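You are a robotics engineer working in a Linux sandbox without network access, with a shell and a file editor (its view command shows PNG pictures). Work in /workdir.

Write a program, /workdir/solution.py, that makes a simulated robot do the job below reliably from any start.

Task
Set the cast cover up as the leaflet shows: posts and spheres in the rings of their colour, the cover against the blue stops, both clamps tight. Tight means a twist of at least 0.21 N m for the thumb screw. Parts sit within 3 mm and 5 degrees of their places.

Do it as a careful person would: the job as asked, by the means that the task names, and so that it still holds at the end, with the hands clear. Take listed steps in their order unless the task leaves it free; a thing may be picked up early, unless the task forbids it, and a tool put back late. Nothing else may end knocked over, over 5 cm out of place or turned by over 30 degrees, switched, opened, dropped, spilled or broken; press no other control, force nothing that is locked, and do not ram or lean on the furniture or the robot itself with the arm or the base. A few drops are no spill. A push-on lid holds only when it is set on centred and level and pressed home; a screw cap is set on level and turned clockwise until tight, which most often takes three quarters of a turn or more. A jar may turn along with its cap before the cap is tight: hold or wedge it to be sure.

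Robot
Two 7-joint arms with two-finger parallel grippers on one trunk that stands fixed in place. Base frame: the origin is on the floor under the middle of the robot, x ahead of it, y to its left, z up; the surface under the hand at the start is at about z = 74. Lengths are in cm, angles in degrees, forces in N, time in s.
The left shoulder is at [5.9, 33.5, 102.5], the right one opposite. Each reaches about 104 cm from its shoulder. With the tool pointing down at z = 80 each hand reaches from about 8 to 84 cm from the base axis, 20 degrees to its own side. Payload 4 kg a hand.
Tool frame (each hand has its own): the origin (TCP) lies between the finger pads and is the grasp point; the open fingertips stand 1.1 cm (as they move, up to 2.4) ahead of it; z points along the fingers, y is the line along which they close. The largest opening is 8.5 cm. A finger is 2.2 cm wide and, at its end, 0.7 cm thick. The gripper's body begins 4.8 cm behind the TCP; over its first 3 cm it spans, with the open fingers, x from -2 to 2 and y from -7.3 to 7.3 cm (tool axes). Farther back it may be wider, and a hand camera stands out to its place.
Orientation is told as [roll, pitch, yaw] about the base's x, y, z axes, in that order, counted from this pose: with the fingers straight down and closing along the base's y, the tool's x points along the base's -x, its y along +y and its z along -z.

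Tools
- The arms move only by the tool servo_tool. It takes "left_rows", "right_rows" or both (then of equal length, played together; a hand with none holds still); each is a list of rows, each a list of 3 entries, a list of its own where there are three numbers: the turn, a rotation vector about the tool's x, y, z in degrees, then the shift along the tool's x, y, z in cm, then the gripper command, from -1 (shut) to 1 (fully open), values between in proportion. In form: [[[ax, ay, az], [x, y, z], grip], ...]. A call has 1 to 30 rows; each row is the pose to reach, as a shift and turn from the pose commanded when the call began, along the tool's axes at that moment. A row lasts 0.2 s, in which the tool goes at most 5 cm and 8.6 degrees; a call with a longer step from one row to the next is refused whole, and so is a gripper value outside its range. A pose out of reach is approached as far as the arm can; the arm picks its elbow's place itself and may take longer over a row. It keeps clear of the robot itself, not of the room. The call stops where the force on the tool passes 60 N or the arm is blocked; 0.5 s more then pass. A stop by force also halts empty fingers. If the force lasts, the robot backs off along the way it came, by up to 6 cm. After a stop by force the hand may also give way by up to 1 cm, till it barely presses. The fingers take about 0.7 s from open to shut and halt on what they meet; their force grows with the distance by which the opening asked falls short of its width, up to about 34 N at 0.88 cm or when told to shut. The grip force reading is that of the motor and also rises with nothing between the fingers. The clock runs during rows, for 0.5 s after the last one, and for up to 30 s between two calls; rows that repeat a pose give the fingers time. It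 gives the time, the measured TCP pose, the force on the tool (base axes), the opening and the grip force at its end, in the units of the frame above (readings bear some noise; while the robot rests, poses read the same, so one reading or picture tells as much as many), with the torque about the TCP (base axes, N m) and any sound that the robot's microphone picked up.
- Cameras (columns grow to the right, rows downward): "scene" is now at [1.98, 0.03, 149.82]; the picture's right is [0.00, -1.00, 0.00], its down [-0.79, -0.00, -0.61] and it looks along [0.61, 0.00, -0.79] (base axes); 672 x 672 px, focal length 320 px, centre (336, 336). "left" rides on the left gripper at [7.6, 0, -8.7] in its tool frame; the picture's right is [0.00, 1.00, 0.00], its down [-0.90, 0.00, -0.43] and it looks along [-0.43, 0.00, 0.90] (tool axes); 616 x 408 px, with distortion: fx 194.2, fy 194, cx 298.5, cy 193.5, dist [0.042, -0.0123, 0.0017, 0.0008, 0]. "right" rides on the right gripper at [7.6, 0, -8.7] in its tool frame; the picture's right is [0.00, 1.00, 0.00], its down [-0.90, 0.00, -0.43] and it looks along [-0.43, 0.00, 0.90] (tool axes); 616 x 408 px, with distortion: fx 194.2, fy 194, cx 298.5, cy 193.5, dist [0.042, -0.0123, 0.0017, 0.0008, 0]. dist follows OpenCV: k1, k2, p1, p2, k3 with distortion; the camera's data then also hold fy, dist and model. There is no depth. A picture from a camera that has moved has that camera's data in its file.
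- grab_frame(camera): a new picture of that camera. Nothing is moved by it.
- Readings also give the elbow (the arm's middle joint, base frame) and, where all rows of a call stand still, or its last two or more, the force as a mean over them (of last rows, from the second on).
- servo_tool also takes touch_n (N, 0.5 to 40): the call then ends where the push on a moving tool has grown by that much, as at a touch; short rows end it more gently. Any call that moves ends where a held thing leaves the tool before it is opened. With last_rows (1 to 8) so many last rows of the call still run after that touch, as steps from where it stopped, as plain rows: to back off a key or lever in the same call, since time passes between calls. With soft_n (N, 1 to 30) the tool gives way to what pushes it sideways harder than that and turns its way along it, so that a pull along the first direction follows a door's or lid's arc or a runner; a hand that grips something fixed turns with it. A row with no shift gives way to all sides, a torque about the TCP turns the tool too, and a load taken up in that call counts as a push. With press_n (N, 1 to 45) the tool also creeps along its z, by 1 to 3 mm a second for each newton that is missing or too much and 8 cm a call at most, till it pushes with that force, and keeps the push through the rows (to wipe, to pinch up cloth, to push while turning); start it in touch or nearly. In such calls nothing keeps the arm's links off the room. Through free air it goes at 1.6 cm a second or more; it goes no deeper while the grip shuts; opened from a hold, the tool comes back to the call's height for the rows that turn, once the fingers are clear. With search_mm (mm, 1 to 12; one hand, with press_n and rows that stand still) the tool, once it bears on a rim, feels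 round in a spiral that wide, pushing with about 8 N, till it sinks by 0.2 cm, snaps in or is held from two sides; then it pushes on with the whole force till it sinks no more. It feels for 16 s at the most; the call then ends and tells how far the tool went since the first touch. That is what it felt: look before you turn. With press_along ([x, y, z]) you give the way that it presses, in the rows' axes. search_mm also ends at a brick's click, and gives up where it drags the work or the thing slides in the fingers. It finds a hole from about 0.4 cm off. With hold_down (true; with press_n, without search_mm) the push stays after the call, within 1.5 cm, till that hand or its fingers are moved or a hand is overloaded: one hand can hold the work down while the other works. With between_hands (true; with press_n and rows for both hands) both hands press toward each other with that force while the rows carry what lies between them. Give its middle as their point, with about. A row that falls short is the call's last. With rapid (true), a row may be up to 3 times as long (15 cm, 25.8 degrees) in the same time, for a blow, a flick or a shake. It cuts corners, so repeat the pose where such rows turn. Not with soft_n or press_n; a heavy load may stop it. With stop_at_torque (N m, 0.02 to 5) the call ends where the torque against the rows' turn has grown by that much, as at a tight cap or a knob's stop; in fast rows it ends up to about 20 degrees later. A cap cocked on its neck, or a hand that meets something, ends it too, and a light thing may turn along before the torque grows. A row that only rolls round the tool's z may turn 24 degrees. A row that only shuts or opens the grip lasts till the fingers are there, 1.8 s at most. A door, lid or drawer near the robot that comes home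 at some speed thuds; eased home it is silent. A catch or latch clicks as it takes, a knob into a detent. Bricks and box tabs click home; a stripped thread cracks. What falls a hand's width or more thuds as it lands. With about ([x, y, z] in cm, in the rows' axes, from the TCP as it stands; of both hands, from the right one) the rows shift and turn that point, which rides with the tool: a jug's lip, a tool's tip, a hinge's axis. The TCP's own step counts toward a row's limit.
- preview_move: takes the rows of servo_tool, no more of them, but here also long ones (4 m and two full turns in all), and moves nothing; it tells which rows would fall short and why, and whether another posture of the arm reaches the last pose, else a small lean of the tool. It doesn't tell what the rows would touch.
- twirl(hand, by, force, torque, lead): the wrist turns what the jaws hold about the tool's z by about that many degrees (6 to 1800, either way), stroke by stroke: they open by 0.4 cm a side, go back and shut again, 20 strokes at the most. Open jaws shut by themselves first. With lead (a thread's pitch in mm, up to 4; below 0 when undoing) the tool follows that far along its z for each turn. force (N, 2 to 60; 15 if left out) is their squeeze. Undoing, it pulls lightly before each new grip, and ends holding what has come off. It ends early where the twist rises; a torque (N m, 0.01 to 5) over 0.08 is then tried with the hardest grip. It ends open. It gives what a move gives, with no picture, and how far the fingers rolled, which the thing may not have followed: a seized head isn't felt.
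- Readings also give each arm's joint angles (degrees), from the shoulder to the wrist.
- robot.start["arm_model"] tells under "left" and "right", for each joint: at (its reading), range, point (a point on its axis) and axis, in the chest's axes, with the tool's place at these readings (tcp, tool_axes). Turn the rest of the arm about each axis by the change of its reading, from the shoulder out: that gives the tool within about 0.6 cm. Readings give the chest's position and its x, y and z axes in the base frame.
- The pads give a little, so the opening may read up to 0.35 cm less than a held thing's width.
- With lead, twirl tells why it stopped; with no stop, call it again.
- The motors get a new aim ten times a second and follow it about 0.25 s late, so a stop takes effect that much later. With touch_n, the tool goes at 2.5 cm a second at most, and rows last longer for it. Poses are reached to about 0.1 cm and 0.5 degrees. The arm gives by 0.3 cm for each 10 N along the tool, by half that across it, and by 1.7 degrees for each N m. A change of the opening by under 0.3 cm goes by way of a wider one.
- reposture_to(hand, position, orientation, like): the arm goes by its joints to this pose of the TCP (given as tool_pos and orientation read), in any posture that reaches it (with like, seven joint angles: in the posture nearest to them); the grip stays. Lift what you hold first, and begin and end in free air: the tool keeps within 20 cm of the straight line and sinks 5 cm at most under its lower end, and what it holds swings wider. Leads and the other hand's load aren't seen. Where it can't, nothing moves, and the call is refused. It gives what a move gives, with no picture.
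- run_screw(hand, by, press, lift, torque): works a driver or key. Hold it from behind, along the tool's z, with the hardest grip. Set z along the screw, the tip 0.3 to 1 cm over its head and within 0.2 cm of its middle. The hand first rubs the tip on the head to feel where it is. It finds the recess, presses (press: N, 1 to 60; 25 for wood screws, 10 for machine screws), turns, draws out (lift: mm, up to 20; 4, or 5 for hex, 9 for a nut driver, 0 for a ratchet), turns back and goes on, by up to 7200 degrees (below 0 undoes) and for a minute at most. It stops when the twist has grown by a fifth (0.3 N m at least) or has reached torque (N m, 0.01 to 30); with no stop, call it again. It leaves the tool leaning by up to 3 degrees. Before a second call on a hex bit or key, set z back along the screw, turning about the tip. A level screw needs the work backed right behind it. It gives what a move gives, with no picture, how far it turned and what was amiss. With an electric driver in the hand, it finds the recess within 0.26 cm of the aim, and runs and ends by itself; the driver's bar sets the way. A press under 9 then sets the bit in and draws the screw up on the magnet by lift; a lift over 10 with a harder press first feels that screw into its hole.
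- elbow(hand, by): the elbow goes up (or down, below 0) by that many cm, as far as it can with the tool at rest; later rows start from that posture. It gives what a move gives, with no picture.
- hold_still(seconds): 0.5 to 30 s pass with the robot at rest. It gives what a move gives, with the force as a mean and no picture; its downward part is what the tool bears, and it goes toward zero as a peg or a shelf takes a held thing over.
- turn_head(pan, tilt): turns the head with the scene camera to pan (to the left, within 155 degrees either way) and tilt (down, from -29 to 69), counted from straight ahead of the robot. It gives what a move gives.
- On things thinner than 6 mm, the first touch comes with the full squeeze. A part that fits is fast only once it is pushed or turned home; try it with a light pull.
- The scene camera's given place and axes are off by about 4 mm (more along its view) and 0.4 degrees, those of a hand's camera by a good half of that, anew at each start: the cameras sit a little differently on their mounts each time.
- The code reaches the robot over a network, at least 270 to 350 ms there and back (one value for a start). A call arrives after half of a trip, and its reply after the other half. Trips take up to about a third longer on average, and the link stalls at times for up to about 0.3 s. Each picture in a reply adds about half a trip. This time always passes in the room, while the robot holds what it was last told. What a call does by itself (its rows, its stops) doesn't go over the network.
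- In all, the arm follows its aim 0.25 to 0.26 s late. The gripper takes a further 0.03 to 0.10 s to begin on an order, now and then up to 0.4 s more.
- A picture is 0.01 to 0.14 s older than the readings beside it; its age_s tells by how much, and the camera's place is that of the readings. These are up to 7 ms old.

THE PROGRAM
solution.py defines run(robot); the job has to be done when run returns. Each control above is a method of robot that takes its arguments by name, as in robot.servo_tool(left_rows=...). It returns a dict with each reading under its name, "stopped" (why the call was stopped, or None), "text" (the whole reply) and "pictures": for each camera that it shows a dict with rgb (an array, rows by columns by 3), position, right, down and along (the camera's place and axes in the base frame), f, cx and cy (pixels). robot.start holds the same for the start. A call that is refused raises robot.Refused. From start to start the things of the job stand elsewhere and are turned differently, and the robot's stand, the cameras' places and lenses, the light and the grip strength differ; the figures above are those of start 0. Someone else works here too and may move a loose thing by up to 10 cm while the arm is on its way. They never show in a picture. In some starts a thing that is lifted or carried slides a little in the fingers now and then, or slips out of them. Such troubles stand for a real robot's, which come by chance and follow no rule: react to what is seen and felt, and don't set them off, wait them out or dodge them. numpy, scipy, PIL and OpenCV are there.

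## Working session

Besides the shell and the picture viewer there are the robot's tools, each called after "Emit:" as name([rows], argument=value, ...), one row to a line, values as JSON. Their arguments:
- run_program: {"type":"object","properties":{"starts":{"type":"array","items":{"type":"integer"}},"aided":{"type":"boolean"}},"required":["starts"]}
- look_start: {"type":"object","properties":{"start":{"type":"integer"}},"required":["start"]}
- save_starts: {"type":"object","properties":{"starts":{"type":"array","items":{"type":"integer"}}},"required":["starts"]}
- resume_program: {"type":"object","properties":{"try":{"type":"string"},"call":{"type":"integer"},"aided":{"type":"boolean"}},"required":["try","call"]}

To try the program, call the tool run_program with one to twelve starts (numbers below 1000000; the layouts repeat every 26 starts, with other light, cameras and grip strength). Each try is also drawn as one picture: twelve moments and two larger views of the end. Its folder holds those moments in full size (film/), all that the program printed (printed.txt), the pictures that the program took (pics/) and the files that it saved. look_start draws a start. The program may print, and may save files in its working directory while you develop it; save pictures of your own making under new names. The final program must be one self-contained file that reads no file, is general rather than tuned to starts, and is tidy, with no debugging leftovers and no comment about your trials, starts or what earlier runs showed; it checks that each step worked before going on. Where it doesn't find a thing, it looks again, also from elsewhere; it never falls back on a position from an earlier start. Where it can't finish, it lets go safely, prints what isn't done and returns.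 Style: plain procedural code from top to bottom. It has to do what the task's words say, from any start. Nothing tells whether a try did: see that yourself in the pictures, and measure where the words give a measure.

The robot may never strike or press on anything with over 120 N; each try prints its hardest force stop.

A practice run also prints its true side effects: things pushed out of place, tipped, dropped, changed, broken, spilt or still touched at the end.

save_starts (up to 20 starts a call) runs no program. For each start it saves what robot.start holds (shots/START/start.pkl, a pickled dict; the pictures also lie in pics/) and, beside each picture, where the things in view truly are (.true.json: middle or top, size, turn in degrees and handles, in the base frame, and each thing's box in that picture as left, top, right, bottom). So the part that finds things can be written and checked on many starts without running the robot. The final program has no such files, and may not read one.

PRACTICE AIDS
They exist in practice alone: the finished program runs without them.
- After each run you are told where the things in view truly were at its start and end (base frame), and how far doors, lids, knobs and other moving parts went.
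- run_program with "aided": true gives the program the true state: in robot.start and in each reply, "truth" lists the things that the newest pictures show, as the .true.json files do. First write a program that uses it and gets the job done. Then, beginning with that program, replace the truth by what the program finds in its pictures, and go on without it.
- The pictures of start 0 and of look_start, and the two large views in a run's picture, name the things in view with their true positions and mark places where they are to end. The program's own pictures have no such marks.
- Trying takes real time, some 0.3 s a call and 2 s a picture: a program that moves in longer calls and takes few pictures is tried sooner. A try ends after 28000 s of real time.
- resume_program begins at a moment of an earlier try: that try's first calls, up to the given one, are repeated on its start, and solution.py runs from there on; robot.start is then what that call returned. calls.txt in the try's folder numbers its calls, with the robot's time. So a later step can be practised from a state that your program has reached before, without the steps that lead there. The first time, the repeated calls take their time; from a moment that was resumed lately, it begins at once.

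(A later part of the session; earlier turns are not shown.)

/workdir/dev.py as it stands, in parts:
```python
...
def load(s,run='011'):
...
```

View /workdir/runs/023_start372/film.png

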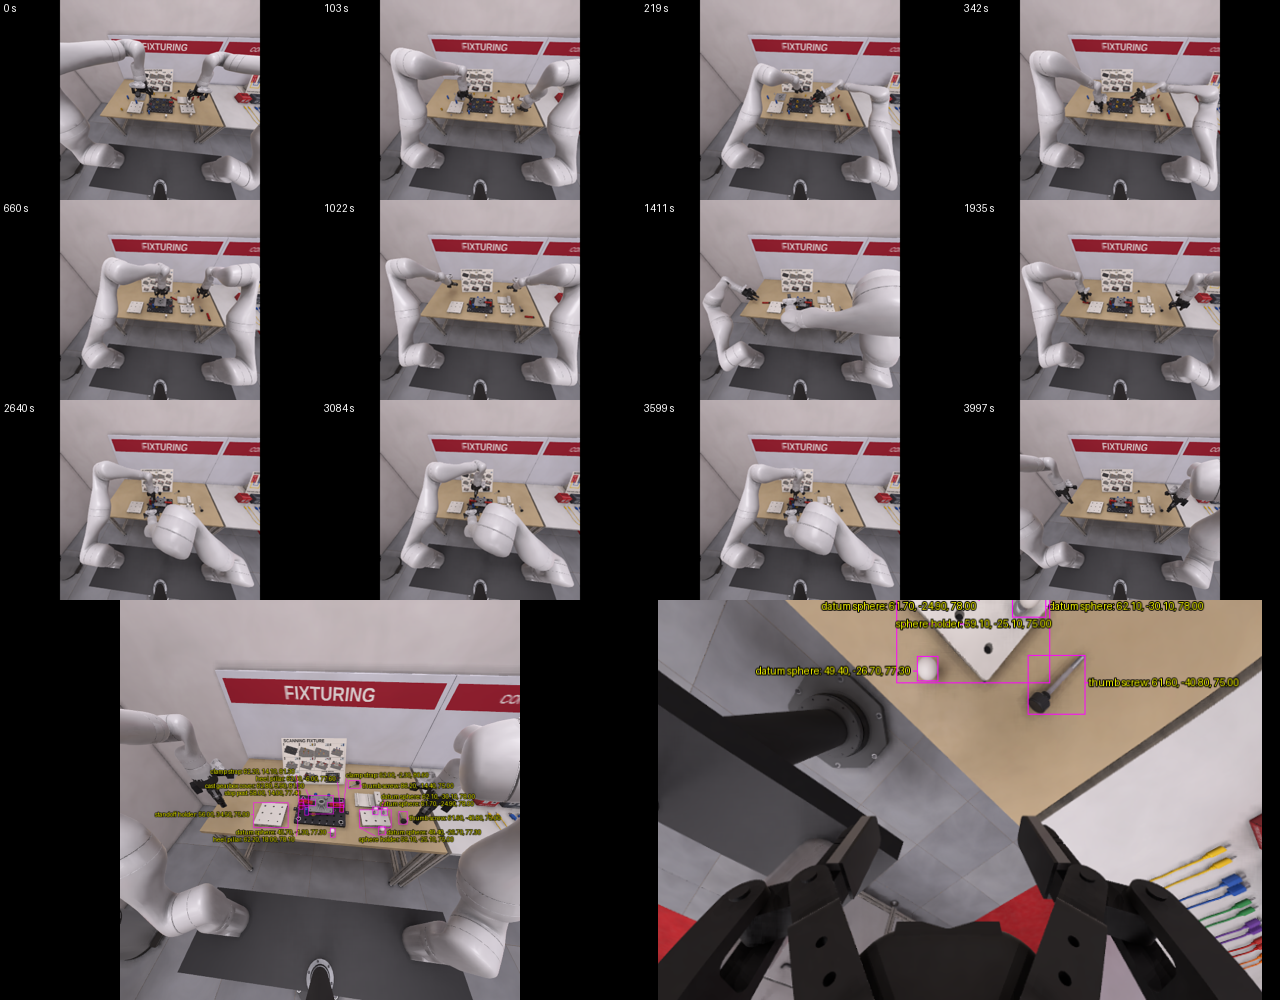

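```bash
cd /workdir; cat src/f_choose.py; grep -n "def placed" -B2 -A22 src/*.py | cut -d- -f3- | cut -c1-220; sed -n 95,177p src/b_models.py
```

```text
# ---------------------------------------------------------------- choosing the next move

def lies_at(thing, place):
    """Whether the thing is at this place, as closely as the job needs."""
    kind = thing['kind']
    error = inv(place) @ thing['pose']
    tilt = angle_of(error[2, 2])
    if kind == 'screw':
        tip = apply(error, -SCREW_LENGTH * Z)
        return norm(tip[:2]) < 0.6 and tilt < 9 and -0.4 < error[2, 3] < 1.35 and thing.get('faults', 0) < 2
    if kind in ROUND:
        return norm(error[:3, 3]) < 0.3 and tilt < 6
    return norm(error[:2, 3]) < 0.25 and abs(error[2, 3]) < 0.3 and norm(turn_of(error)) < 4.5


def placed(thing):
    """Whether the part is in one of its places; a clamp's parts are so only on top of what they clamp."""
    kind = thing['kind']
    beneath = {'strap': ['cover'], 'screw': ['cover', 'strap']}.get(kind, [])
    return kind in PLACES and any(lies_at(thing, place) for place in places(kind)) and not any(map(open_places, beneath))


def loose_parts():
    return [thing for thing in S['things'] if thing['kind'] in PLACES and not placed(thing)]


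def open_places(kind):
    return [place for place in places(kind) if not any(lies_at(thing, place) for thing in S['things'] if thing['kind'] == kind)]


def spacing(thing, other):
    """How far apart two things are, seen from above."""
    a, b = (apply(t['pose'], part_skin(t['kind']))[:, :2] for t in (thing, other))
    return cKDTree(a).query(b)[0].min()


def in_the_way(kind, place, margin=0.5):
    return [thing for thing in loose_parts() if spacing(thing, {'kind': kind, 'pose': place}) < margin]


def on_table(points):
    """Whether each point is safely inside the table's edges."""
    return ~beyond(apply(inv(S['plate']), points)[..., :2], S['edges'][0] + 2, S['edges'][1] - 2).any(-1)


def free_spots(maps, near):
    """A few roomy spots on the table, the better ones first."""
    grid = level_grid(*[corner + CELL * np.arange(0, count, 5) for corner, count in zip(MAP_CORNER, MAP_SHAPE)], S['table'])
    free = (maps[TIGHT][::5, ::5] < S['table'] + 0.1) & on_table(grid)
    room = cv2.distanceTransform(np.uint8(free), cv2.DIST_L2, 5) * 5 * CELL
    merit = np.minimum(room, 7.5) - 0.03 * norm(grid - near, axis=-1) - 0.2 * (beyond(grid[..., 0], 38, 62) + beyond(grid[..., 1], -45, 45))
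    spots = []
    for _ in range(8):
        cell = np.unravel_index(merit.argmax(), merit.shape)
        spots.append((grid[cell], room[cell]))
        merit[norm(grid - grid[cell], axis=-1) < 9] = -np.inf
    return spots


def parking(thing, maps, as_is):
    """Goals at which the thing may wait: empty holes if it stands upright, or else spots on the table, lying or as it is.

    A strap that is not face up is stood on end, from where the next move can lay it down face up.
    """
    kind, up, goals = thing['kind'], thing['pose'][2, :3], []
    if kind in ROUND and kind != 'screw' and up[2] > 0.9:
        holes = [seat for seat in seats(kind) if abs(seat[1] - S['plate'][1, 3]) > 15 and norm(seat - thing['pose'][:3, 3]) > 2]
        holes = [seat for seat in holes if headroom(np.zeros((1, 3)), shift(seat), maps[TRAVEL]) > -0.2]
        goals += [{'pose': shift(seat), 'hole': True} for seat in sorted(holes, key=lambda seat: norm(seat - centre(thing)))[:6]]
    tilts = [LYING_TILT.get(kind, 90)] if kind in ROUND else [-90, 90] if up[2] < 0.5 and abs(up[0]) < 0.7 else [0]
    for (spot, room), yaw, tilt in product(free_spots(maps, centre(thing)), (180, -135, 135, -90, 90, -45, 45, 0), tilts):
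        attitude = turn(Z * yaw) @ turn(turn_of(thing['pose']) if as_is else Y * tilt)
        points = corners({'kind': kind, 'pose': attitude})
        pose = shift(spot - np.r_[(points.min(0) + points.max(0))[:2] / 2, points[:, 2].min()]) @ attitude
        if room > 3 and headroom(part_skin(kind), pose, maps[BODY]) > -0.05 and norm(spot - centre(thing)) > 8 * as_is:
            goals.append({'pose': pose, 'hole': False, 'penalty': 0.5 * beyond(room, 6, np.inf)})
    return goals


def plan_parking(thing, goals=(), absent=(), as_is=False):
    """The best plan that parks the thing such that it can go on to one of the goals, or at least be picked up again."""
    maps = terrain(without(thing, *absent))
    best = {'cost': np.inf}
    for count, spot in enumerate(parking(thing, maps, as_is)):
        if best['cost'] < 4 + 0.15 * count:
            break
        first = best_move(thing, [spot], maps)
        cost = first['cost'] + spot.get('penalty', 0)
        if cost < best['cost']:
            cost += best_move({'kind': thing['kind'], 'pose': spot['pose']}, goals, maps)['cost'] if goals else 0
            if cost < best['cost']:
                best = dict(first, cost=cost)
    return best


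def plan_drag(thing):
    """The best way to slide a hemmed-in part toward the open, pressed under the shut fingertips."""
    maps, points = terrain(without(thing)), apply(thing['pose'], part_skin(thing['kind']))
    top = points[points[:, 2] > points[:, 2].max() - 0.1].mean(0)
    ways = [apply(turn(Z * heading), 2.5 * X) for heading in range(0, 360, 20)]
    attitudes = np.array([pointing_down(yaw, lean) @ shift(np.sign(lean), 0, -fingertip(0))
                          for yaw in range(0, 360, 15) for lean in range(-40, 41, 20)])
    best = {'cost': np.inf}
    for hand, way in product(HANDS, ways):
        if on_table(top + way) and headroom(points, np.array([shift(way / 2), shift(way)]), maps[TIGHT]).min() > -0.2:
            around = headroom(points, np.array([shift(way + other) for other in ways]), maps[TIGHT])
            crowding = np.mean(around < -0.2) + np.mean(~on_table(top + way + ways))
            poses = shift(top + 0.1 * way) @ attitudes
            free = headroom(np.vstack(hand_skin(0)), shift(way) @ poses, maps[EASY]) > 0.2
            cost, pose, _ = best_stance(poses, np.where(free, strain(hand, poses), np.inf), 0, maps, 0)
            if cost + 20 * crowding < best['cost']:
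                best = {'cost': cost + 20 * crowding, 'hand': hand, 'thing': thing, 'pick': pose, 'way': way}
    return best


def goals_for(thing):
    """The open places for the thing that nothing else blocks, the nearest first."""
    kind = thing['kind']
    free = [place for place in open_places(kind) if all(other is thing for other in in_the_way(kind, place))]
    return [{'pose': place, 'hole': True} for place in sorted(free, key=lambda place: norm(place[:3, 3] - centre(thing)))]


def next_plan(kind):
    """The next move toward setting the parts of this kind: first whatever is in the way, then a part itself."""
    later = list(PLACES)[list(PLACES).index('cover') + 1:]
    blockers = [thing for place in open_places('cover') for thing in in_the_way('cover', place, 1) if thing['kind'] in later]
    blockers += [thing for place in open_places(kind) for thing in in_the_way(kind, place) if thing['kind'] != kind]
    for thing in sorted(blockers, key=lambda thing: -corners(thing)[:, 2].max()):
        plan = plan_parking(thing, [{'pose': place, 'hole': True} for place in open_places(thing['kind'])])
        plan = plan if plan['cost'] < np.inf else plan_parking(thing)
        if plan['cost'] < np.inf:
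            return plan
    parts = [thing for thing in loose_parts() if thing['kind'] == kind]
    best = {'cost': np.inf}
    for thing in sorted(parts, key=lambda thing: -SIDE[S['hand']] * centre(thing)[1]):
        best = min(best, best_move(thing, goals_for(thing), terrain(without(thing))), key=cost_of)
        if best['cost'] < 3:
            return best
    if best['cost'] > 6 + S['idle']:
        best = min([best, *[plan_parking(thing, goals_for(thing)) for thing in parts]], key=cost_of)
    if best['cost'] < 10 + S['idle']:
        return best
    for thing in parts + blockers:
        for other in sorted(loose_parts(), key=lambda other: spacing(thing, other)):
            if other is not thing and spacing(thing, other) < 6 and plan_parking(thing, absent=[other])['cost'] < min(best['cost'], 99) - 4:
                plan = plan_parking(other)
                if plan['cost'] < np.inf:
                    return plan
    for as_is, thing in product((False, True), blockers + parts):
        best = best if best['cost'] < np.inf else plan_parking(thing, as_is=as_is)
    return best if best['cost'] < np.inf else min([best, *map(plan_drag, blockers + parts)], key=cost_of)


src/f_choose.py:18:def placed(thing):
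    """Whether the part is in one of its places; a clamp's parts are so only on top of what they clamp."""
    kind = thing['kind']
    beneath = {'strap': ['cover'], 'screw': ['cover', 'strap']}.get(kind, [])
    return kind in PLACES and any(lies_at(thing, place) for place in places(kind)) and not any(map(open_places, beneath))


def loose_parts():
    return [thing for thing in S['things'] if thing['kind'] in PLACES and not placed(thing)]


def open_places(kind):
    return [place for place in places(kind) if not any(lies_at(thing, place) for thing in S['things'] if thing['kind'] == kind)]


def spacing(thing, other):
    """How far apart two things are, seen from above."""
    a, b = (apply(t['pose'], part_skin(t['kind']))[:, :2] for t in (thing, other))
    return cKDTree(a).query(b)[0].min()


def in_the_way(kind, place, margin=0.5):
    return [thing for thing in loose_parts() if spacing(thing, {'kind': kind, 'pose': place}) < margin]
    'sphere rack': rack(5.5, 2.0, HOLES['sphere rack']),
    'strap rest': [*rack(5.5, 0.7, HOLES['strap rest']), *block((-5.5, 5.5), (-7.8, -4.2), 3.4),
                   *block((-5, 5), (-1.6, -0.6), 1.6), *block((-5, 5), (5.55, 6.55), 1.6)],
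    'leaflet': [piece([(x + d, y, z) for x, z in ((0, 0), (11.2, 28)) for d in (0, 0.3) for y in (-21, 21)], 'white'),
                piece([(x + d, y, z) for x, z in ((0.1, 0.4), (11, 27.5)) for d in (-0.1, 0) for y in (-20.5, 20.5)], 'room'),
                piece([(x, y, z) for x, z in ((0.5, 0), (11.5, 27.5), (19.8, 0)) for y in (-21.2, 21.2)], 'room')],
    'plate': [box((-10.4, 10.4), (-14.4, 14.4), (-PLATE_THICKNESS, 0), 'plate'),
              *[box((-1.1, 1.1), (s * 14.4, s * 16.6), (-1.6, -1.2), 'plate') for s in (-1, 1)],
              *[rod(0.5, (-1.2, -0.9), 'steel', 0, s * 15.5) for s in (-1, 1)],
              *[rod(1.4, (-0.1, 0.01), 'print', i * PITCH, j * PITCH) for holes in RINGS.values() for i, j in holes],
              *[rod(radius, (-0.1, top), material, i * PITCH, j * PITCH) for i, j in RINGS['white']
                for radius, top, material in ((1.35, 0.012, 'white'), (1.0, 0.014, 'plate'), (0.5, 0.016, 'hole'))],
              *[rod(0.9, (-0.1, 0.01), 'print', 0, s * 2 * PITCH) for s in (-1, 1)],
              box((-10.1, -9), (-13, 13), (-0.1, 0.01), 'print'), box((-9, 9), (13.2, 14.1), (-0.1, 0.01), 'print')],
}
LYING_TILT = {'sphere': 83.5, 'screw': 81.5}  # the other round parts lie level
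COUNTS = {'standoff': 3, 'button': 3, 'post': 3, 'cover': 1, 'pillar': 2, 'strap': 2, 'screw': 2, 'sphere': 4}
ROUND = ('standoff', 'button', 'post', 'pillar', 'screw', 'sphere')
FIXTURES = ('leaflet', 'post rack', 'sphere rack', 'strap rest')


def in_rings(colour, height=0.0):
    return [shift(i * PITCH, j * PITCH, height) for i, j in RINGS[colour]]


# The leaflet's steps in their order, with the places of the parts in the plate's frame.
PLACES = {
    'standoff': in_rings('gold'),
    'button': in_rings('gold', 2.5),
    'post': in_rings('blue'),
    'cover': [shift(0.8, 0.2, 3.75)],
    'pillar': in_rings('red'),
    'strap': [place @ turn(Z * yaw) for place, yaw in zip(in_rings('red', 4.4), (-90, 90))],
    'screw': [shift(0, side * 2 * PITCH, 5.6) for side in (1, -1)],
    'sphere': in_rings('white'),
}


def fingertip(opening):
    """How far the fingertips stand ahead of the TCP."""
    return np.sqrt(5.7 ** 2 - (opening / 2 - 0.55) ** 2) - 3.3


def hand_pieces(opening):
    """The gripper and wrist in the tool frame: first the four pieces of the pads, then the rest."""
    w, t = opening / 2, fingertip(opening)
    links = [piece([(x, s * y, z) for x in (-1.95, 1.95)
                    for y, z in ((w + 0.3, t - 5), (w + 3.3, t - 5), (6.4 + w / 4, -6.5), (6.4 + w / 4, -9.5), (0, -9.5))], 'robot')
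             for s in (-1, 1)]
    return [*[box((-1.1, 1.1), (s * w, s * (w + 0.75)), (t - 3.8, t), 'robot') for s in (-1, 1)],
            *[box((-1.1, 1.1), (s * w, s * (w + 1.35)), (t - 3.8, t - 0.75), 'robot') for s in (-1, 1)],
            *[box((-1.4, 1.4), (s * w, s * (w + 3.3)), (t - 5.3, t - 3.8), 'robot') for s in (-1, 1)], *links,
            box((-2.2, 2.2), (-3.8, 3.8), (-10, -4.8), 'robot'), rod(3.9, (-14, -8.5), 'robot'), rod(4.7, (-36, -14), 'robot'),
            box((-5.5, 0), (-1.5, 1.5), (-11.8, -8.1), 'robot'), box((0, 8.3), (-4.5, 4.5), (-17, -14), 'robot'),
            box((3, 10), (-1.4, 1.4), (-11.3, -8.2), 'robot')]


def solids(kind):
    return [part for part in MODELS[kind] if part['material'] not in (MATERIAL['void'], MATERIAL['hole'])]


def corners(thing):
    return apply(thing['pose'], np.vstack([p['points'] for p in MODELS[thing['kind']]]))


def centre(thing):
    return corners(thing).mean(0)


def cast(part, pose, origin, rays, shine=False):
    """How far along each ray from the origin the convex piece is entered; infinite where it is missed.

    With shine, also tells which rays the piece mirrors upward.
    """
    normals = part['planes'][:, :3] @ pose[:3, :3].T
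    room = normals @ (pose[:3, 3] - origin) - part['planes'][:, 3] + 1e-9
    nearness = normals / room[:, None] @ rays.reshape(-1, 3).T
    enter, leave = nearness[room < 0].min(0, initial=1), nearness[room >= 0].max(0, initial=0)
    distance = np.where(enter > leave, 1 / np.maximum(enter, 1e-12), np.inf).reshape(rays.shape[:-1])
    if not shine:
        return distance
    faces = normals[np.where(room[:, None] < 0, nearness, np.inf).argmin(0)].reshape(rays.shape)
    return distance, rays[..., 2] > 2 * (rays * faces).sum(-1) * faces[..., 2] - 0.1
```

```bash
cd /workdir; ls runs/023_start372/pics | head -8; cat runs/023_start372/pics/$(ls runs/023_start372/pics | grep json | sed -n 30p); python - <<'E'
import glob,json,os,numpy as np
fs=sorted(glob.glob('runs/023_start372/pics/*.json'),key=lambda g:int(os.path.basename(g).split('_')[0]))
calls=[l.split() for l in open('runs/023_start372/calls.txt')]
g=[c for c in calls if c[3]=='grab_frame']
print(len(fs),len(g))
E
```

```text
000_left.json
000_left.png
000_right.json
000_right.png
000_scene.json
000_scene.png
008_left.json
008_left.png
{"position": [81.37, 22.94, 97.38], "right": [-0.1803, -0.9836, -0.0021], "down": [-0.9793, 0.1793, 0.0939], "along": [-0.0919, 0.019, -0.9956], "f": 194.2, "cx": 298.5, "cy": 193.5, "fy": 194.0, "dist": [0.042, -0.0123, 0.0017, 0.0008, 0], "model": "radial", "age_s": 0.035}651 648
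```

```bash
cd /workdir; python - <<'E'
import glob,json,os,numpy as np
fs=sorted(glob.glob('runs/023_start372/pics/*.json'),key=lambda g:int(os.path.basename(g).split('_')[0]))
calls=[l.split() for l in open('runs/023_start372/calls.txt')]
g=[c for c in calls if c[3]=='grab_frame']
for f,c in list(zip(fs[3:],g))[20:260]:
    j=json.load(open(f)); p=np.array(j['position']); a=np.array(j['along']); d=np.array(j['down']); r=np.array(j['right'])
    z=0.9*a-0.43*d; x=-0.43*a-0.9*d; tcp=p-7.6*x+8.7*z
    print(os.path.basename(f)[:-5],c[0],c[1],np.round(tcp,1),np.round(z,2))
E
```

```text
044_right 36 79.7 [ 55.9 -12.7  87. ] [-0.09  0.86 -0.5 ]
046_right 38 81.8 [ 62.6 -11.6  87.5] [-0.09  0.86 -0.49]
064_right 52 107.9 [ 54.6 -38.   85.5] [ 0.37 -0.23 -0.9 ]
067_right 54 112.5 [59.5 -7.2 87.5] [-0. -0. -1.]
069_right 56 114.5 [66.6 -7.  87.3] [ 0.    0.01 -1.  ]
084_right 68 136.7 [ 49.2 -46.6  85.7] [-0.  0. -1.]
086_left 70 140.6 [77.3 23.7 86.6] [ 0.34 -0.06 -0.94]
089_left 72 142.8 [76.  16.7 86.6] [ 0.34 -0.07 -0.94]
099_left 80 161.7 [66.1 10.3 88.2] [-0.   -0.34 -0.94]
100_right 81 162.3 [66.1 -8.2 84.9] [ 0.    0.83 -0.56]
108_left 88 174.0 [66.  13.8 86.8] [ 0.01 -0.38 -0.92]
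109_right 89 174.6 [66.1 -8.2 84.9] [ 0.    0.83 -0.56]
111_left 91 178.6 [57.7 49.  87.1] [-0. -0. -1.]
114_left 93 180.7 [50.9 48.7 86.9] [ 0. -0. -1.]
126_left 104 200.4 [58.  10.  87.9] [-0.  0. -1.]
127_right 105 201.0 [62.7 -7.5 84.9] [-0.21  0.8  -0.56]
134_left 111 210.3 [58.3 10.2 87.2] [-0.02 -0.02 -1.  ]
135_right 112 210.9 [62.7 -7.5 84.9] [-0.21  0.8  -0.56]
138_left 114 219.0 [75.1  8.7 84.7] [ 0.49 -0.11 -0.86]
141_left 117 224.3 [73.5  1.8 84.7] [ 0.49 -0.11 -0.86]
156_left 130 248.3 [60.3 44.4 84.5] [ 0.    0.5  -0.86]
158_left 132 251.9 [53.4 55.8 84.8] [-0.01 -0.5  -0.86]
160_left 134 254.0 [60.3 55.6 84.6] [-0.01 -0.5  -0.86]
174_left 146 278.8 [62.7  3.8 87.6] [-0.22 -0.84 -0.5 ]
175_right 147 279.4 [ 62.  -16.1  84.9] [ 0.    0.83 -0.56]
180_left 152 287.3 [64.4 11.3 82.2] [-0.22 -0.83 -0.51]
181_right 153 287.9 [ 62.  -16.1  84.9] [ 0.    0.83 -0.56]
185_left 156 295.0 [75.  35.7 85.9] [ 0.34  0.   -0.94]
187_left 158 297.0 [74.7 42.7 85.8] [ 0.34  0.01 -0.94]
198_left 168 316.1 [66.3 10.  87.6] [ 0.   -0.34 -0.94]
199_right 169 316.8 [66.  -8.  84.8] [ 0.    0.83 -0.56]
207_left 176 327.2 [66.2 12.1 89. ] [-0.   -0.26 -0.96]
208_right 177 327.9 [66.  -8.  84.8] [ 0.    0.83 -0.56]
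210_left 179 331.8 [56.7 25.5 86.4] [ 0.   -0.01 -1.  ]
212_left 181 334.7 [49.9 24.7 86.4] [ 0.  0. -1.]
223_left 191 354.1 [58.   9.7 87.6] [-0. -0. -1.]
224_right 192 354.7 [62.8 -7.5 84.8] [-0.21  0.8  -0.56]
231_left 198 363.6 [57.8  9.6 89.4] [ 0.    0.01 -1.  ]
232_right 199 364.2 [62.8 -7.5 84.8] [-0.21  0.8  -0.56]
234_left 201 372.2 [52.4 30.6 84.7] [ 0.01  0.5  -0.86]
236_left 203 374.3 [45.5 30.5 84.6] [ 0.01  0.5  -0.86]
249_left 215 402.0 [49.2 64.1 80.4] [ 0.61 -0.61 -0.5 ]
253_left 218 410.1 [52.  52.2 85.7] [ 0.  0. -1.]
255_left 220 412.3 [56.4 57.6 85.6] [ 0.  0. -1.]
270_left 234 438.8 [61.3 57.  85.7] [-0.  0. -1.]
275_left 238 448.9 [59.8 68.7 80.8] [ 0.6  -0.62 -0.5 ]
277_left 240 451.1 [54.9 63.8 81. ] [ 0.61 -0.61 -0.5 ]
289_left 251 480.0 [61.1  0.8 87.1] [ 0.35  0.35 -0.86]
290_right 252 480.6 [ 66.8 -15.5  85. ] [-0.21  0.8  -0.56]
296_left 258 489.7 [57.2 -2.7 87.6] [ 0.38  0.38 -0.84]
297_right 259 490.3 [ 66.8 -15.5  85. ] [-0.21  0.8  -0.56]
299_left 261 496.1 [62.6 43.8 88.7] [ 0.13 -0.12 -0.98]
302_left 263 498.8 [67.3 49.4 88.7] [ 0.13 -0.12 -0.98]
312_left 273 517.3 [58.3 14.1 90.1] [-0.05 -0.17 -0.98]
313_right 274 517.9 [62.7 -3.5 85.9] [-0.21  0.8  -0.56]
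322_left 282 536.1 [58.2 16.6 88.7] [-0.03 -0.24 -0.97]
323_right 283 536.7 [62.7 -3.5 85.9] [-0.21  0.8  -0.56]
325_left 285 539.6 [54.3 36.  89.3] [-0.   -0.17 -0.98]
327_left 287 541.7 [61.2 36.1 89.2] [ 0.   -0.17 -0.98]
336_left 296 560.4 [70.  10.  89.9] [ 0.17 -0.04 -0.98]
337_right 297 561.0 [70.1 -8.1 85.7] [-0.    0.83 -0.56]
343_left 302 569.1 [68.1 10.5 88.3] [ 0.2  -0.06 -0.97]
344_right 303 569.7 [70.1 -8.3 85.6] [-0.    0.83 -0.56]
346_left 305 574.3 [56.5 17.9 88.2] [-0.11 -0.32 -0.94]
348_left 307 577.1 [50.1 20.1 88. ] [-0.11 -0.33 -0.94]
359_left 317 601.0 [69.8  2.2 89.6] [ 0.29 -0.17 -0.94]
360_right 318 601.7 [ 65.4 -15.4  85.6] [ 0.21  0.8  -0.56]
368_left 326 615.3 [66.5  3.9 88.2] [ 0.34 -0.19 -0.92]
369_right 327 615.9 [ 65.4 -15.4  85.6] [ 0.21  0.8  -0.56]
371_left 329 619.1 [73.1 26.3 87.3] [ 0.17  0.04 -0.98]
373_left 331 621.3 [71.2 32.8 87.2] [ 0.17  0.04 -0.98]
383_left 340 638.7 [61.7  5.9 88.5] [ 0.17  0.04 -0.98]
384_right 341 639.4 [ 62.8 -11.8  84.8] [-0.    0.83 -0.55]
394_left 351 654.0 [60.2  5.4 92.6] [ 0.17  0.05 -0.98]
395_right 352 654.6 [ 62.7 -11.8  84.8] [-0.    0.83 -0.55]
398_right 354 660.5 [ 68.4 -37.9  88.4] [ 0.14 -0.11 -0.98]
400_right 356 662.6 [ 72.9 -32.6  88.3] [ 0.13 -0.11 -0.98]
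410_left 366 685.6 [62.1 11.9 85.5] [ 0.   -0.83 -0.56]
411_right 367 686.2 [61.8 -6.1 89.8] [ 0.18  0.   -0.98]
418_left 373 697.9 [62.1 11.9 85.6] [ 0.   -0.83 -0.56]
419_right 374 698.5 [60.  -6.1 88.6] [ 0.21  0.01 -0.98]
421_right 376 702.6 [ 78.  -32.3  86.9] [ 0.46 -0.29 -0.84]
423_right 378 705.4 [ 74.6 -38.7  87. ] [ 0.46 -0.28 -0.84]
426_right 381 720.3 [ 76.7 -53.1  82.5] [ 0.65  0.57 -0.5 ]
428_right 383 723.1 [ 72.  -47.7  82.4] [ 0.66  0.56 -0.5 ]
441_right 395 746.5 [ 54.  -13.3  84.4] [-0.5   0.   -0.86]
443_left 397 752.6 [42.9 -6.6 84.7] [ 0.5  -0.   -0.86]
446_left 400 757.8 [ 42.8 -13.6  84.5] [ 0.5  -0.   -0.86]
456_left 409 781.0 [62.1 19.7 89.9] [-0.   -0.86 -0.5 ]
457_right 410 781.7 [46.5  8.9 85.7] [ 0.71  0.42 -0.56]
463_left 416 791.2 [62.2 27.6 84.6] [-0.   -0.86 -0.5 ]
464_right 417 791.9 [46.5  9.  85.7] [ 0.71  0.42 -0.56]
468_right 421 809.0 [ 65.4 -11.5  85.4] [ 0.17  0.3  -0.94]
470_right 423 811.7 [ 71.6 -15.2  85.5] [ 0.17  0.3  -0.94]
480_left 432 829.1 [62.1 12.  84.8] [ 0.   -0.83 -0.56]
481_right 433 829.7 [62.1 -5.2 87.5] [ 0.01  0.35 -0.94]
488_left 440 839.6 [62.1 12.  84.8] [ 0.   -0.83 -0.56]
489_right 441 840.2 [61.9 -8.  91.4] [ 0.01  0.33 -0.94]
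494_right 446 853.6 [ 47.2 -39.4  84.2] [ 0.63 -0.   -0.78]
499_right 450 865.6 [ 47.1 -46.4  83.9] [ 0.64 -0.01 -0.77]
511_left 462 896.9 [57.4 35.5 84.8] [ 0.22 -0.8  -0.56]
512_right 463 897.5 [62.3 16.2 87.6] [ 0.    0.64 -0.76]
519_left 469 922.4 [57.4 35.5 84.8] [ 0.22 -0.8  -0.56]
520_right 470 923.1 [62.3 16.1 87.7] [ 0.    0.64 -0.77]
526_left 476 948.4 [57.4 35.4 84.8] [ 0.22 -0.8  -0.56]
527_right 477 949.0 [62.1 16.4 87.5] [-0.    0.49 -0.87]
543_left 492 1000.6 [65.9 37.4 88.4] [ 0.   -0.57 -0.82]
544_right 493 1001.2 [ 65.9 -25.3  88.6] [-0.    0.57 -0.82]
546_left 495 1005.6 [46.7 21.3 91.4] [ 0.  0. -1.]
547_right 496 1006.1 [ 39.6 -26.1  91.3] [ 0.01  0.01 -1.  ]
549_left 498 1008.5 [39.5 37.9 91.4] [-0. -0. -1.]
550_right 499 1009.1 [46.7 -9.4 91.1] [-0. -0. -1.]
552_left 501 1011.9 [49.4 56.9 91.2] [-0. -0. -1.]
553_right 502 1012.5 [ 54.5 -12.2  91.5] [ 0. -0. -1.]
555_left 504 1014.9 [54.9 40.4 91.4] [ 0.  0. -1.]
556_right 505 1015.4 [66.9 -6.9 89.3] [ 0.34  0.   -0.94]
558_left 507 1018.0 [70.1 55.8 88.8] [ 0.42 -0.   -0.9 ]
559_right 508 1018.6 [ 63.6 -22.   89.6] [ 0.26  0.01 -0.96]
561_left 510 1021.8 [79.8 41.8 88.5] [ 0.65 -0.   -0.76]
562_right 511 1022.4 [ 79.8 -30.2  88.7] [ 0.64 -0.01 -0.76]
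565_left 513 1024.8 [63.7 33.9 89.5] [ 0.26  0.   -0.96]
566_right 514 1025.4 [ 69.9 -44.1  89. ] [ 0.42 -0.   -0.9 ]
568_left 516 1028.0 [66.9 18.9 89.1] [ 0.34  0.   -0.94]
569_right 517 1028.5 [ 54.9 -28.5  91.3] [-0. -0. -1.]
571_left 519 1031.8 [54.5 24.3 91.4] [-0. -0. -1.]
572_right 520 1032.3 [ 49.5 -44.9  91.4] [ 0.  0. -1.]
574_right 522 1050.2 [ 58.1 -50.9  84.6] [ 0.    0.5  -0.86]
576_right 524 1052.2 [ 51.1 -50.9  84.7] [ 0.01  0.5  -0.86]
587_left 535 1076.2 [57.4 35.5 84.9] [ 0.21 -0.8  -0.56]
589_right 536 1076.9 [62.2 15.5 87.5] [ 0.    0.5  -0.86]
597_left 544 1104.9 [57.4 35.5 84.9] [ 0.21 -0.8  -0.56]
598_right 545 1105.5 [62.1 15.6 87.7] [ 0.01  0.48 -0.88]
605_left 552 1131.1 [57.4 35.5 84.9] [ 0.21 -0.8  -0.56]
606_right 553 1131.7 [62.1 15.8 87.8] [ 0.01  0.41 -0.91]
622_left 568 1181.6 [59.1 35.2 88.5] [ 0.   -0.57 -0.82]
623_right 569 1182.2 [ 58.9 -23.2  88.6] [-0.    0.57 -0.82]
625_left 571 1186.4 [39.6 19.4 91.3] [ 0. -0. -1.]
626_right 572 1186.9 [ 32.5 -24.2  91.4] [ 0. -0. -1.]
628_left 574 1190.2 [32.5 35.9 91.3] [ 0.  0. -1.]
629_right 575 1190.8 [39.6 -7.3 91.3] [ 0. -0. -1.]
631_left 577 1193.5 [42.4 54.9 91.3] [ 0.  0. -1.]
632_right 578 1194.0 [ 51.6 -10.4  91.2] [ 0. -0. -1.]
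635_left 580 1197.4 [50.9 38.5 91.3] [ 0.  0. -1.]
636_right 581 1198.0 [66.7 -5.  89.4] [ 0.34  0.   -0.94]
638_left 583 1201.0 [69.9 53.8 88.7] [ 0.42 -0.   -0.9 ]
639_right 584 1201.5 [ 63.7 -20.   89.7] [ 0.26 -0.   -0.96]
641_left 586 1204.1 [75.9 39.9 88.5] [ 0.64 -0.   -0.77]
642_right 587 1204.8 [ 76.  -28.1  88.4] [ 0.64  0.   -0.77]
644_left 589 1207.3 [63.7 32.  89.5] [ 0.27 -0.   -0.96]
645_right 590 1207.9 [ 69.8 -41.9  88.8] [ 0.43  0.   -0.9 ]
647_left 592 1210.8 [66.9 16.9 89.1] [ 0.34  0.   -0.94]
648_right 593 1211.4 [ 50.9 -26.4  91.5] [ 0. -0. -1.]
650_left 595 1214.2 [51.6 22.3 91.3] [ 0. -0. -1.]
651_right 596 1214.8 [ 42.3 -43.1  91.2] [-0.  0. -1.]
653_right 598 1230.5 [ 43.9 -54.3  84.7] [ 0.01  0.5  -0.86]
655_right 600 1232.5 [ 50.8 -54.3  84.7] [ 0.    0.5  -0.86]
664_left 609 1253.3 [57.4 35.4 84.9] [ 0.21 -0.8  -0.55]
665_right 610 1253.9 [62.3 12.  87.2] [ 0.    0.5  -0.86]
673_left 617 1281.9 [57.4 35.4 84.9] [ 0.21 -0.8  -0.55]
674_right 618 1282.5 [61.6  7.6 90.5] [-0.    0.51 -0.86]
676_left 620 1286.5 [54.9 18.8 91.4] [ 0.03 -0.29 -0.95]
679_left 623 1293.9 [61.7 18.5 91.7] [ 0.03 -0.29 -0.95]
690_left 634 1316.6 [62.2 16.4 86.6] [ 0.   -0.5  -0.86]
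691_right 635 1317.3 [44.6 13.1 84.9] [ 0.8   0.21 -0.56]
698_left 641 1341.8 [62.  16.4 86.7] [ 0.02 -0.48 -0.87]
699_right 642 1342.5 [44.6 13.1 84.9] [ 0.8   0.21 -0.56]
707_left 650 1370.0 [62.  16.7 86.3] [ 0.03 -0.61 -0.79]
708_right 651 1370.7 [44.6 13.1 84.9] [ 0.8   0.21 -0.56]
725_left 667 1432.8 [64.1 31.3 88.5] [ 0.   -0.57 -0.82]
726_right 668 1433.4 [ 63.9 -19.2  88.7] [-0.    0.58 -0.81]
728_left 670 1438.4 [44.7 15.2 91.3] [-0.  0. -1.]
729_right 671 1439.0 [ 37.5 -20.   91.2] [ 0. -0. -1.]
731_left 673 1441.5 [37.5 31.9 91.3] [ 0. -0. -1.]
732_right 674 1442.1 [44.6 -3.3 91.3] [ 0. -0. -1.]
734_left 676 1444.7 [47.5 50.8 91.4] [ 0. -0. -1.]
735_right 677 1445.3 [54.5 -6.4 91.4] [ 0.    0.01 -1.  ]
737_left 679 1447.7 [54.9 34.3 91.2] [ 0.    0.01 -1.  ]
738_right 680 1448.3 [66.8 -0.9 89.4] [ 0.34  0.   -0.94]
740_left 682 1451.0 [70.  50.1 88.7] [ 0.42  0.   -0.9 ]
741_right 683 1451.5 [ 63.7 -16.   89.6] [ 0.26  0.   -0.96]
743_left 685 1454.1 [79.8 35.8 88.6] [ 0.65 -0.   -0.76]
744_right 686 1454.7 [ 79.8 -23.9  88.5] [ 0.64 -0.   -0.76]
746_left 688 1457.3 [63.7 27.9 89.8] [ 0.26 -0.   -0.96]
747_right 689 1457.8 [ 70.1 -38.1  88.7] [ 0.42  0.   -0.9 ]
749_left 691 1461.2 [67.  12.9 89.1] [ 0.35  0.   -0.94]
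750_right 692 1461.8 [ 54.9 -22.5  91.4] [ 0.01 -0.   -1.  ]
752_left 694 1465.0 [54.6 18.3 91.4] [-0. -0. -1.]
753_right 695 1465.5 [ 47.4 -39.1  91.4] [ 0.  0. -1.]
756_left 697 1493.2 [54.6 49.6 85.7] [ 0. -0. -1.]
758_left 699 1495.3 [61.7 50.  85.9] [-0. -0. -1.]
768_left 709 1518.2 [62.2 16.1 87.1] [ 0. -0. -1.]
769_right 710 1518.9 [44.4 13.2 84.9] [ 0.8   0.22 -0.56]
776_left 717 1545.4 [61.9 15.9 86.9] [ 0.02  0.02 -1.  ]
777_right 718 1546.1 [44.4 13.2 84.9] [ 0.8   0.22 -0.56]
785_left 725 1572.4 [62.1 16.2 87.3] [ 0.02 -0.12 -0.99]
786_right 726 1573.1 [44.4 13.2 84.9] [ 0.8   0.22 -0.56]
800_left 740 1628.6 [62.2 33.3 88.4] [ 0.01 -0.57 -0.82]
801_right 741 1629.2 [ 62.  -21.2  88.6] [-0.    0.58 -0.81]
803_left 743 1633.5 [42.5 17.2 91.4] [ 0. -0. -1.]
804_right 744 1634.0 [ 35.5 -22.2  91.3] [ 0.01 -0.   -1.  ]
806_left 746 1636.6 [35.5 33.9 91.4] [-0.    0.01 -1.  ]
807_right 747 1637.2 [42.6 -5.3 91.3] [-0. -0. -1.]
809_left 749 1639.9 [45.5 52.9 91.2] [ 0.  0. -1.]
810_right 750 1640.4 [54.5 -8.3 91.2] [ 0.    0.01 -1.  ]
812_left 752 1643.1 [54.1 36.3 91.3] [-0.  0. -1.]
813_right 753 1643.7 [66.9 -3.  89.2] [ 0.34 -0.   -0.94]
815_left 755 1646.3 [70.  51.9 88.9] [ 0.43  0.   -0.9 ]
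816_right 756 1646.9 [ 63.6 -18.1  89.7] [ 0.26 -0.   -0.96]
818_left 758 1649.5 [78.9 37.9 88.6] [ 0.64 -0.01 -0.76]
819_right 759 1650.0 [ 78.8 -26.   88.5] [ 0.64  0.   -0.76]
821_left 761 1652.5 [63.6 29.8 89.6] [ 0.26  0.   -0.96]
822_right 762 1653.1 [ 70.1 -40.   89. ] [ 0.42 -0.   -0.9 ]
825_left 764 1655.7 [67.  15.1 89.2] [ 0.34 -0.   -0.94]
826_right 765 1656.3 [ 53.9 -24.6  91.3] [ 0. -0. -1.]
828_left 767 1658.9 [54.6 20.4 91.3] [ 0.  0. -1.]
829_right 768 1659.5 [ 45.4 -41.   91.3] [-0.  0. -1.]
831_left 770 1686.3 [55.4 46.2 85.4] [-0. -0. -1.]
833_left 772 1688.4 [62.1 46.4 85.5] [-0. -0. -1.]
842_left 781 1710.1 [62.2 12.5 87.1] [ 0. -0. -1.]
843_right 782 1710.8 [44.4 13.4 84.8] [ 0.8   0.22 -0.56]
850_left 789 1722.0 [61.8 12.3 91.9] [ 0.03  0.01 -1.  ]
851_right 790 1722.6 [44.4 13.4 84.8] [ 0.8   0.22 -0.56]
854_left 793 1731.3 [56.1 19.3 91.3] [-0.07 -0.38 -0.92]
856_left 795 1733.4 [63.1 19.4 91. ] [-0.07 -0.38 -0.92]
868_left 806 1751.4 [62.2 16.4 86.6] [-0.   -0.49 -0.87]
869_right 807 1752.0 [44.4 13.4 84.8] [ 0.8   0.22 -0.56]
876_left 814 1779.0 [62.1 16.2 86.5] [ 0.   -0.52 -0.85]
877_right 815 1779.7 [44.4 13.4 84.8] [ 0.8   0.22 -0.56]
882_left 820 1803.7 [62.  16.7 85.6] [ 0.01 -0.66 -0.75]
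883_right 821 1804.4 [44.4 13.4 84.8] [ 0.8   0.22 -0.56]
899_left 836 1868.1 [66.1 37.2 88.3] [-0.   -0.57 -0.82]
900_right 837 1868.7 [ 66.1 -25.2  88.5] [ 0.    0.58 -0.81]
902_left 839 1873.0 [46.7 21.2 91.4] [ 0.01 -0.   -1.  ]
903_right 840 1873.5 [ 39.3 -26.1  91.5] [ 0.  0. -1.]
905_left 842 1876.1 [39.5 37.9 91.2] [ 0. -0. -1.]
906_right 843 1876.7 [46.6 -9.3 91.2] [-0. -0. -1.]
908_left 845 1879.3 [49.5 56.9 91.4] [ 0. -0. -1.]
909_right 846 1879.9 [ 54.5 -12.5  91.4] [ 0.01 -0.   -1.  ]
911_left 848 1882.5 [55.  40.3 91.3] [ 0.  0. -1.]
912_right 849 1883.0 [66.8 -7.  89.2] [ 0.34 -0.   -0.94]
```

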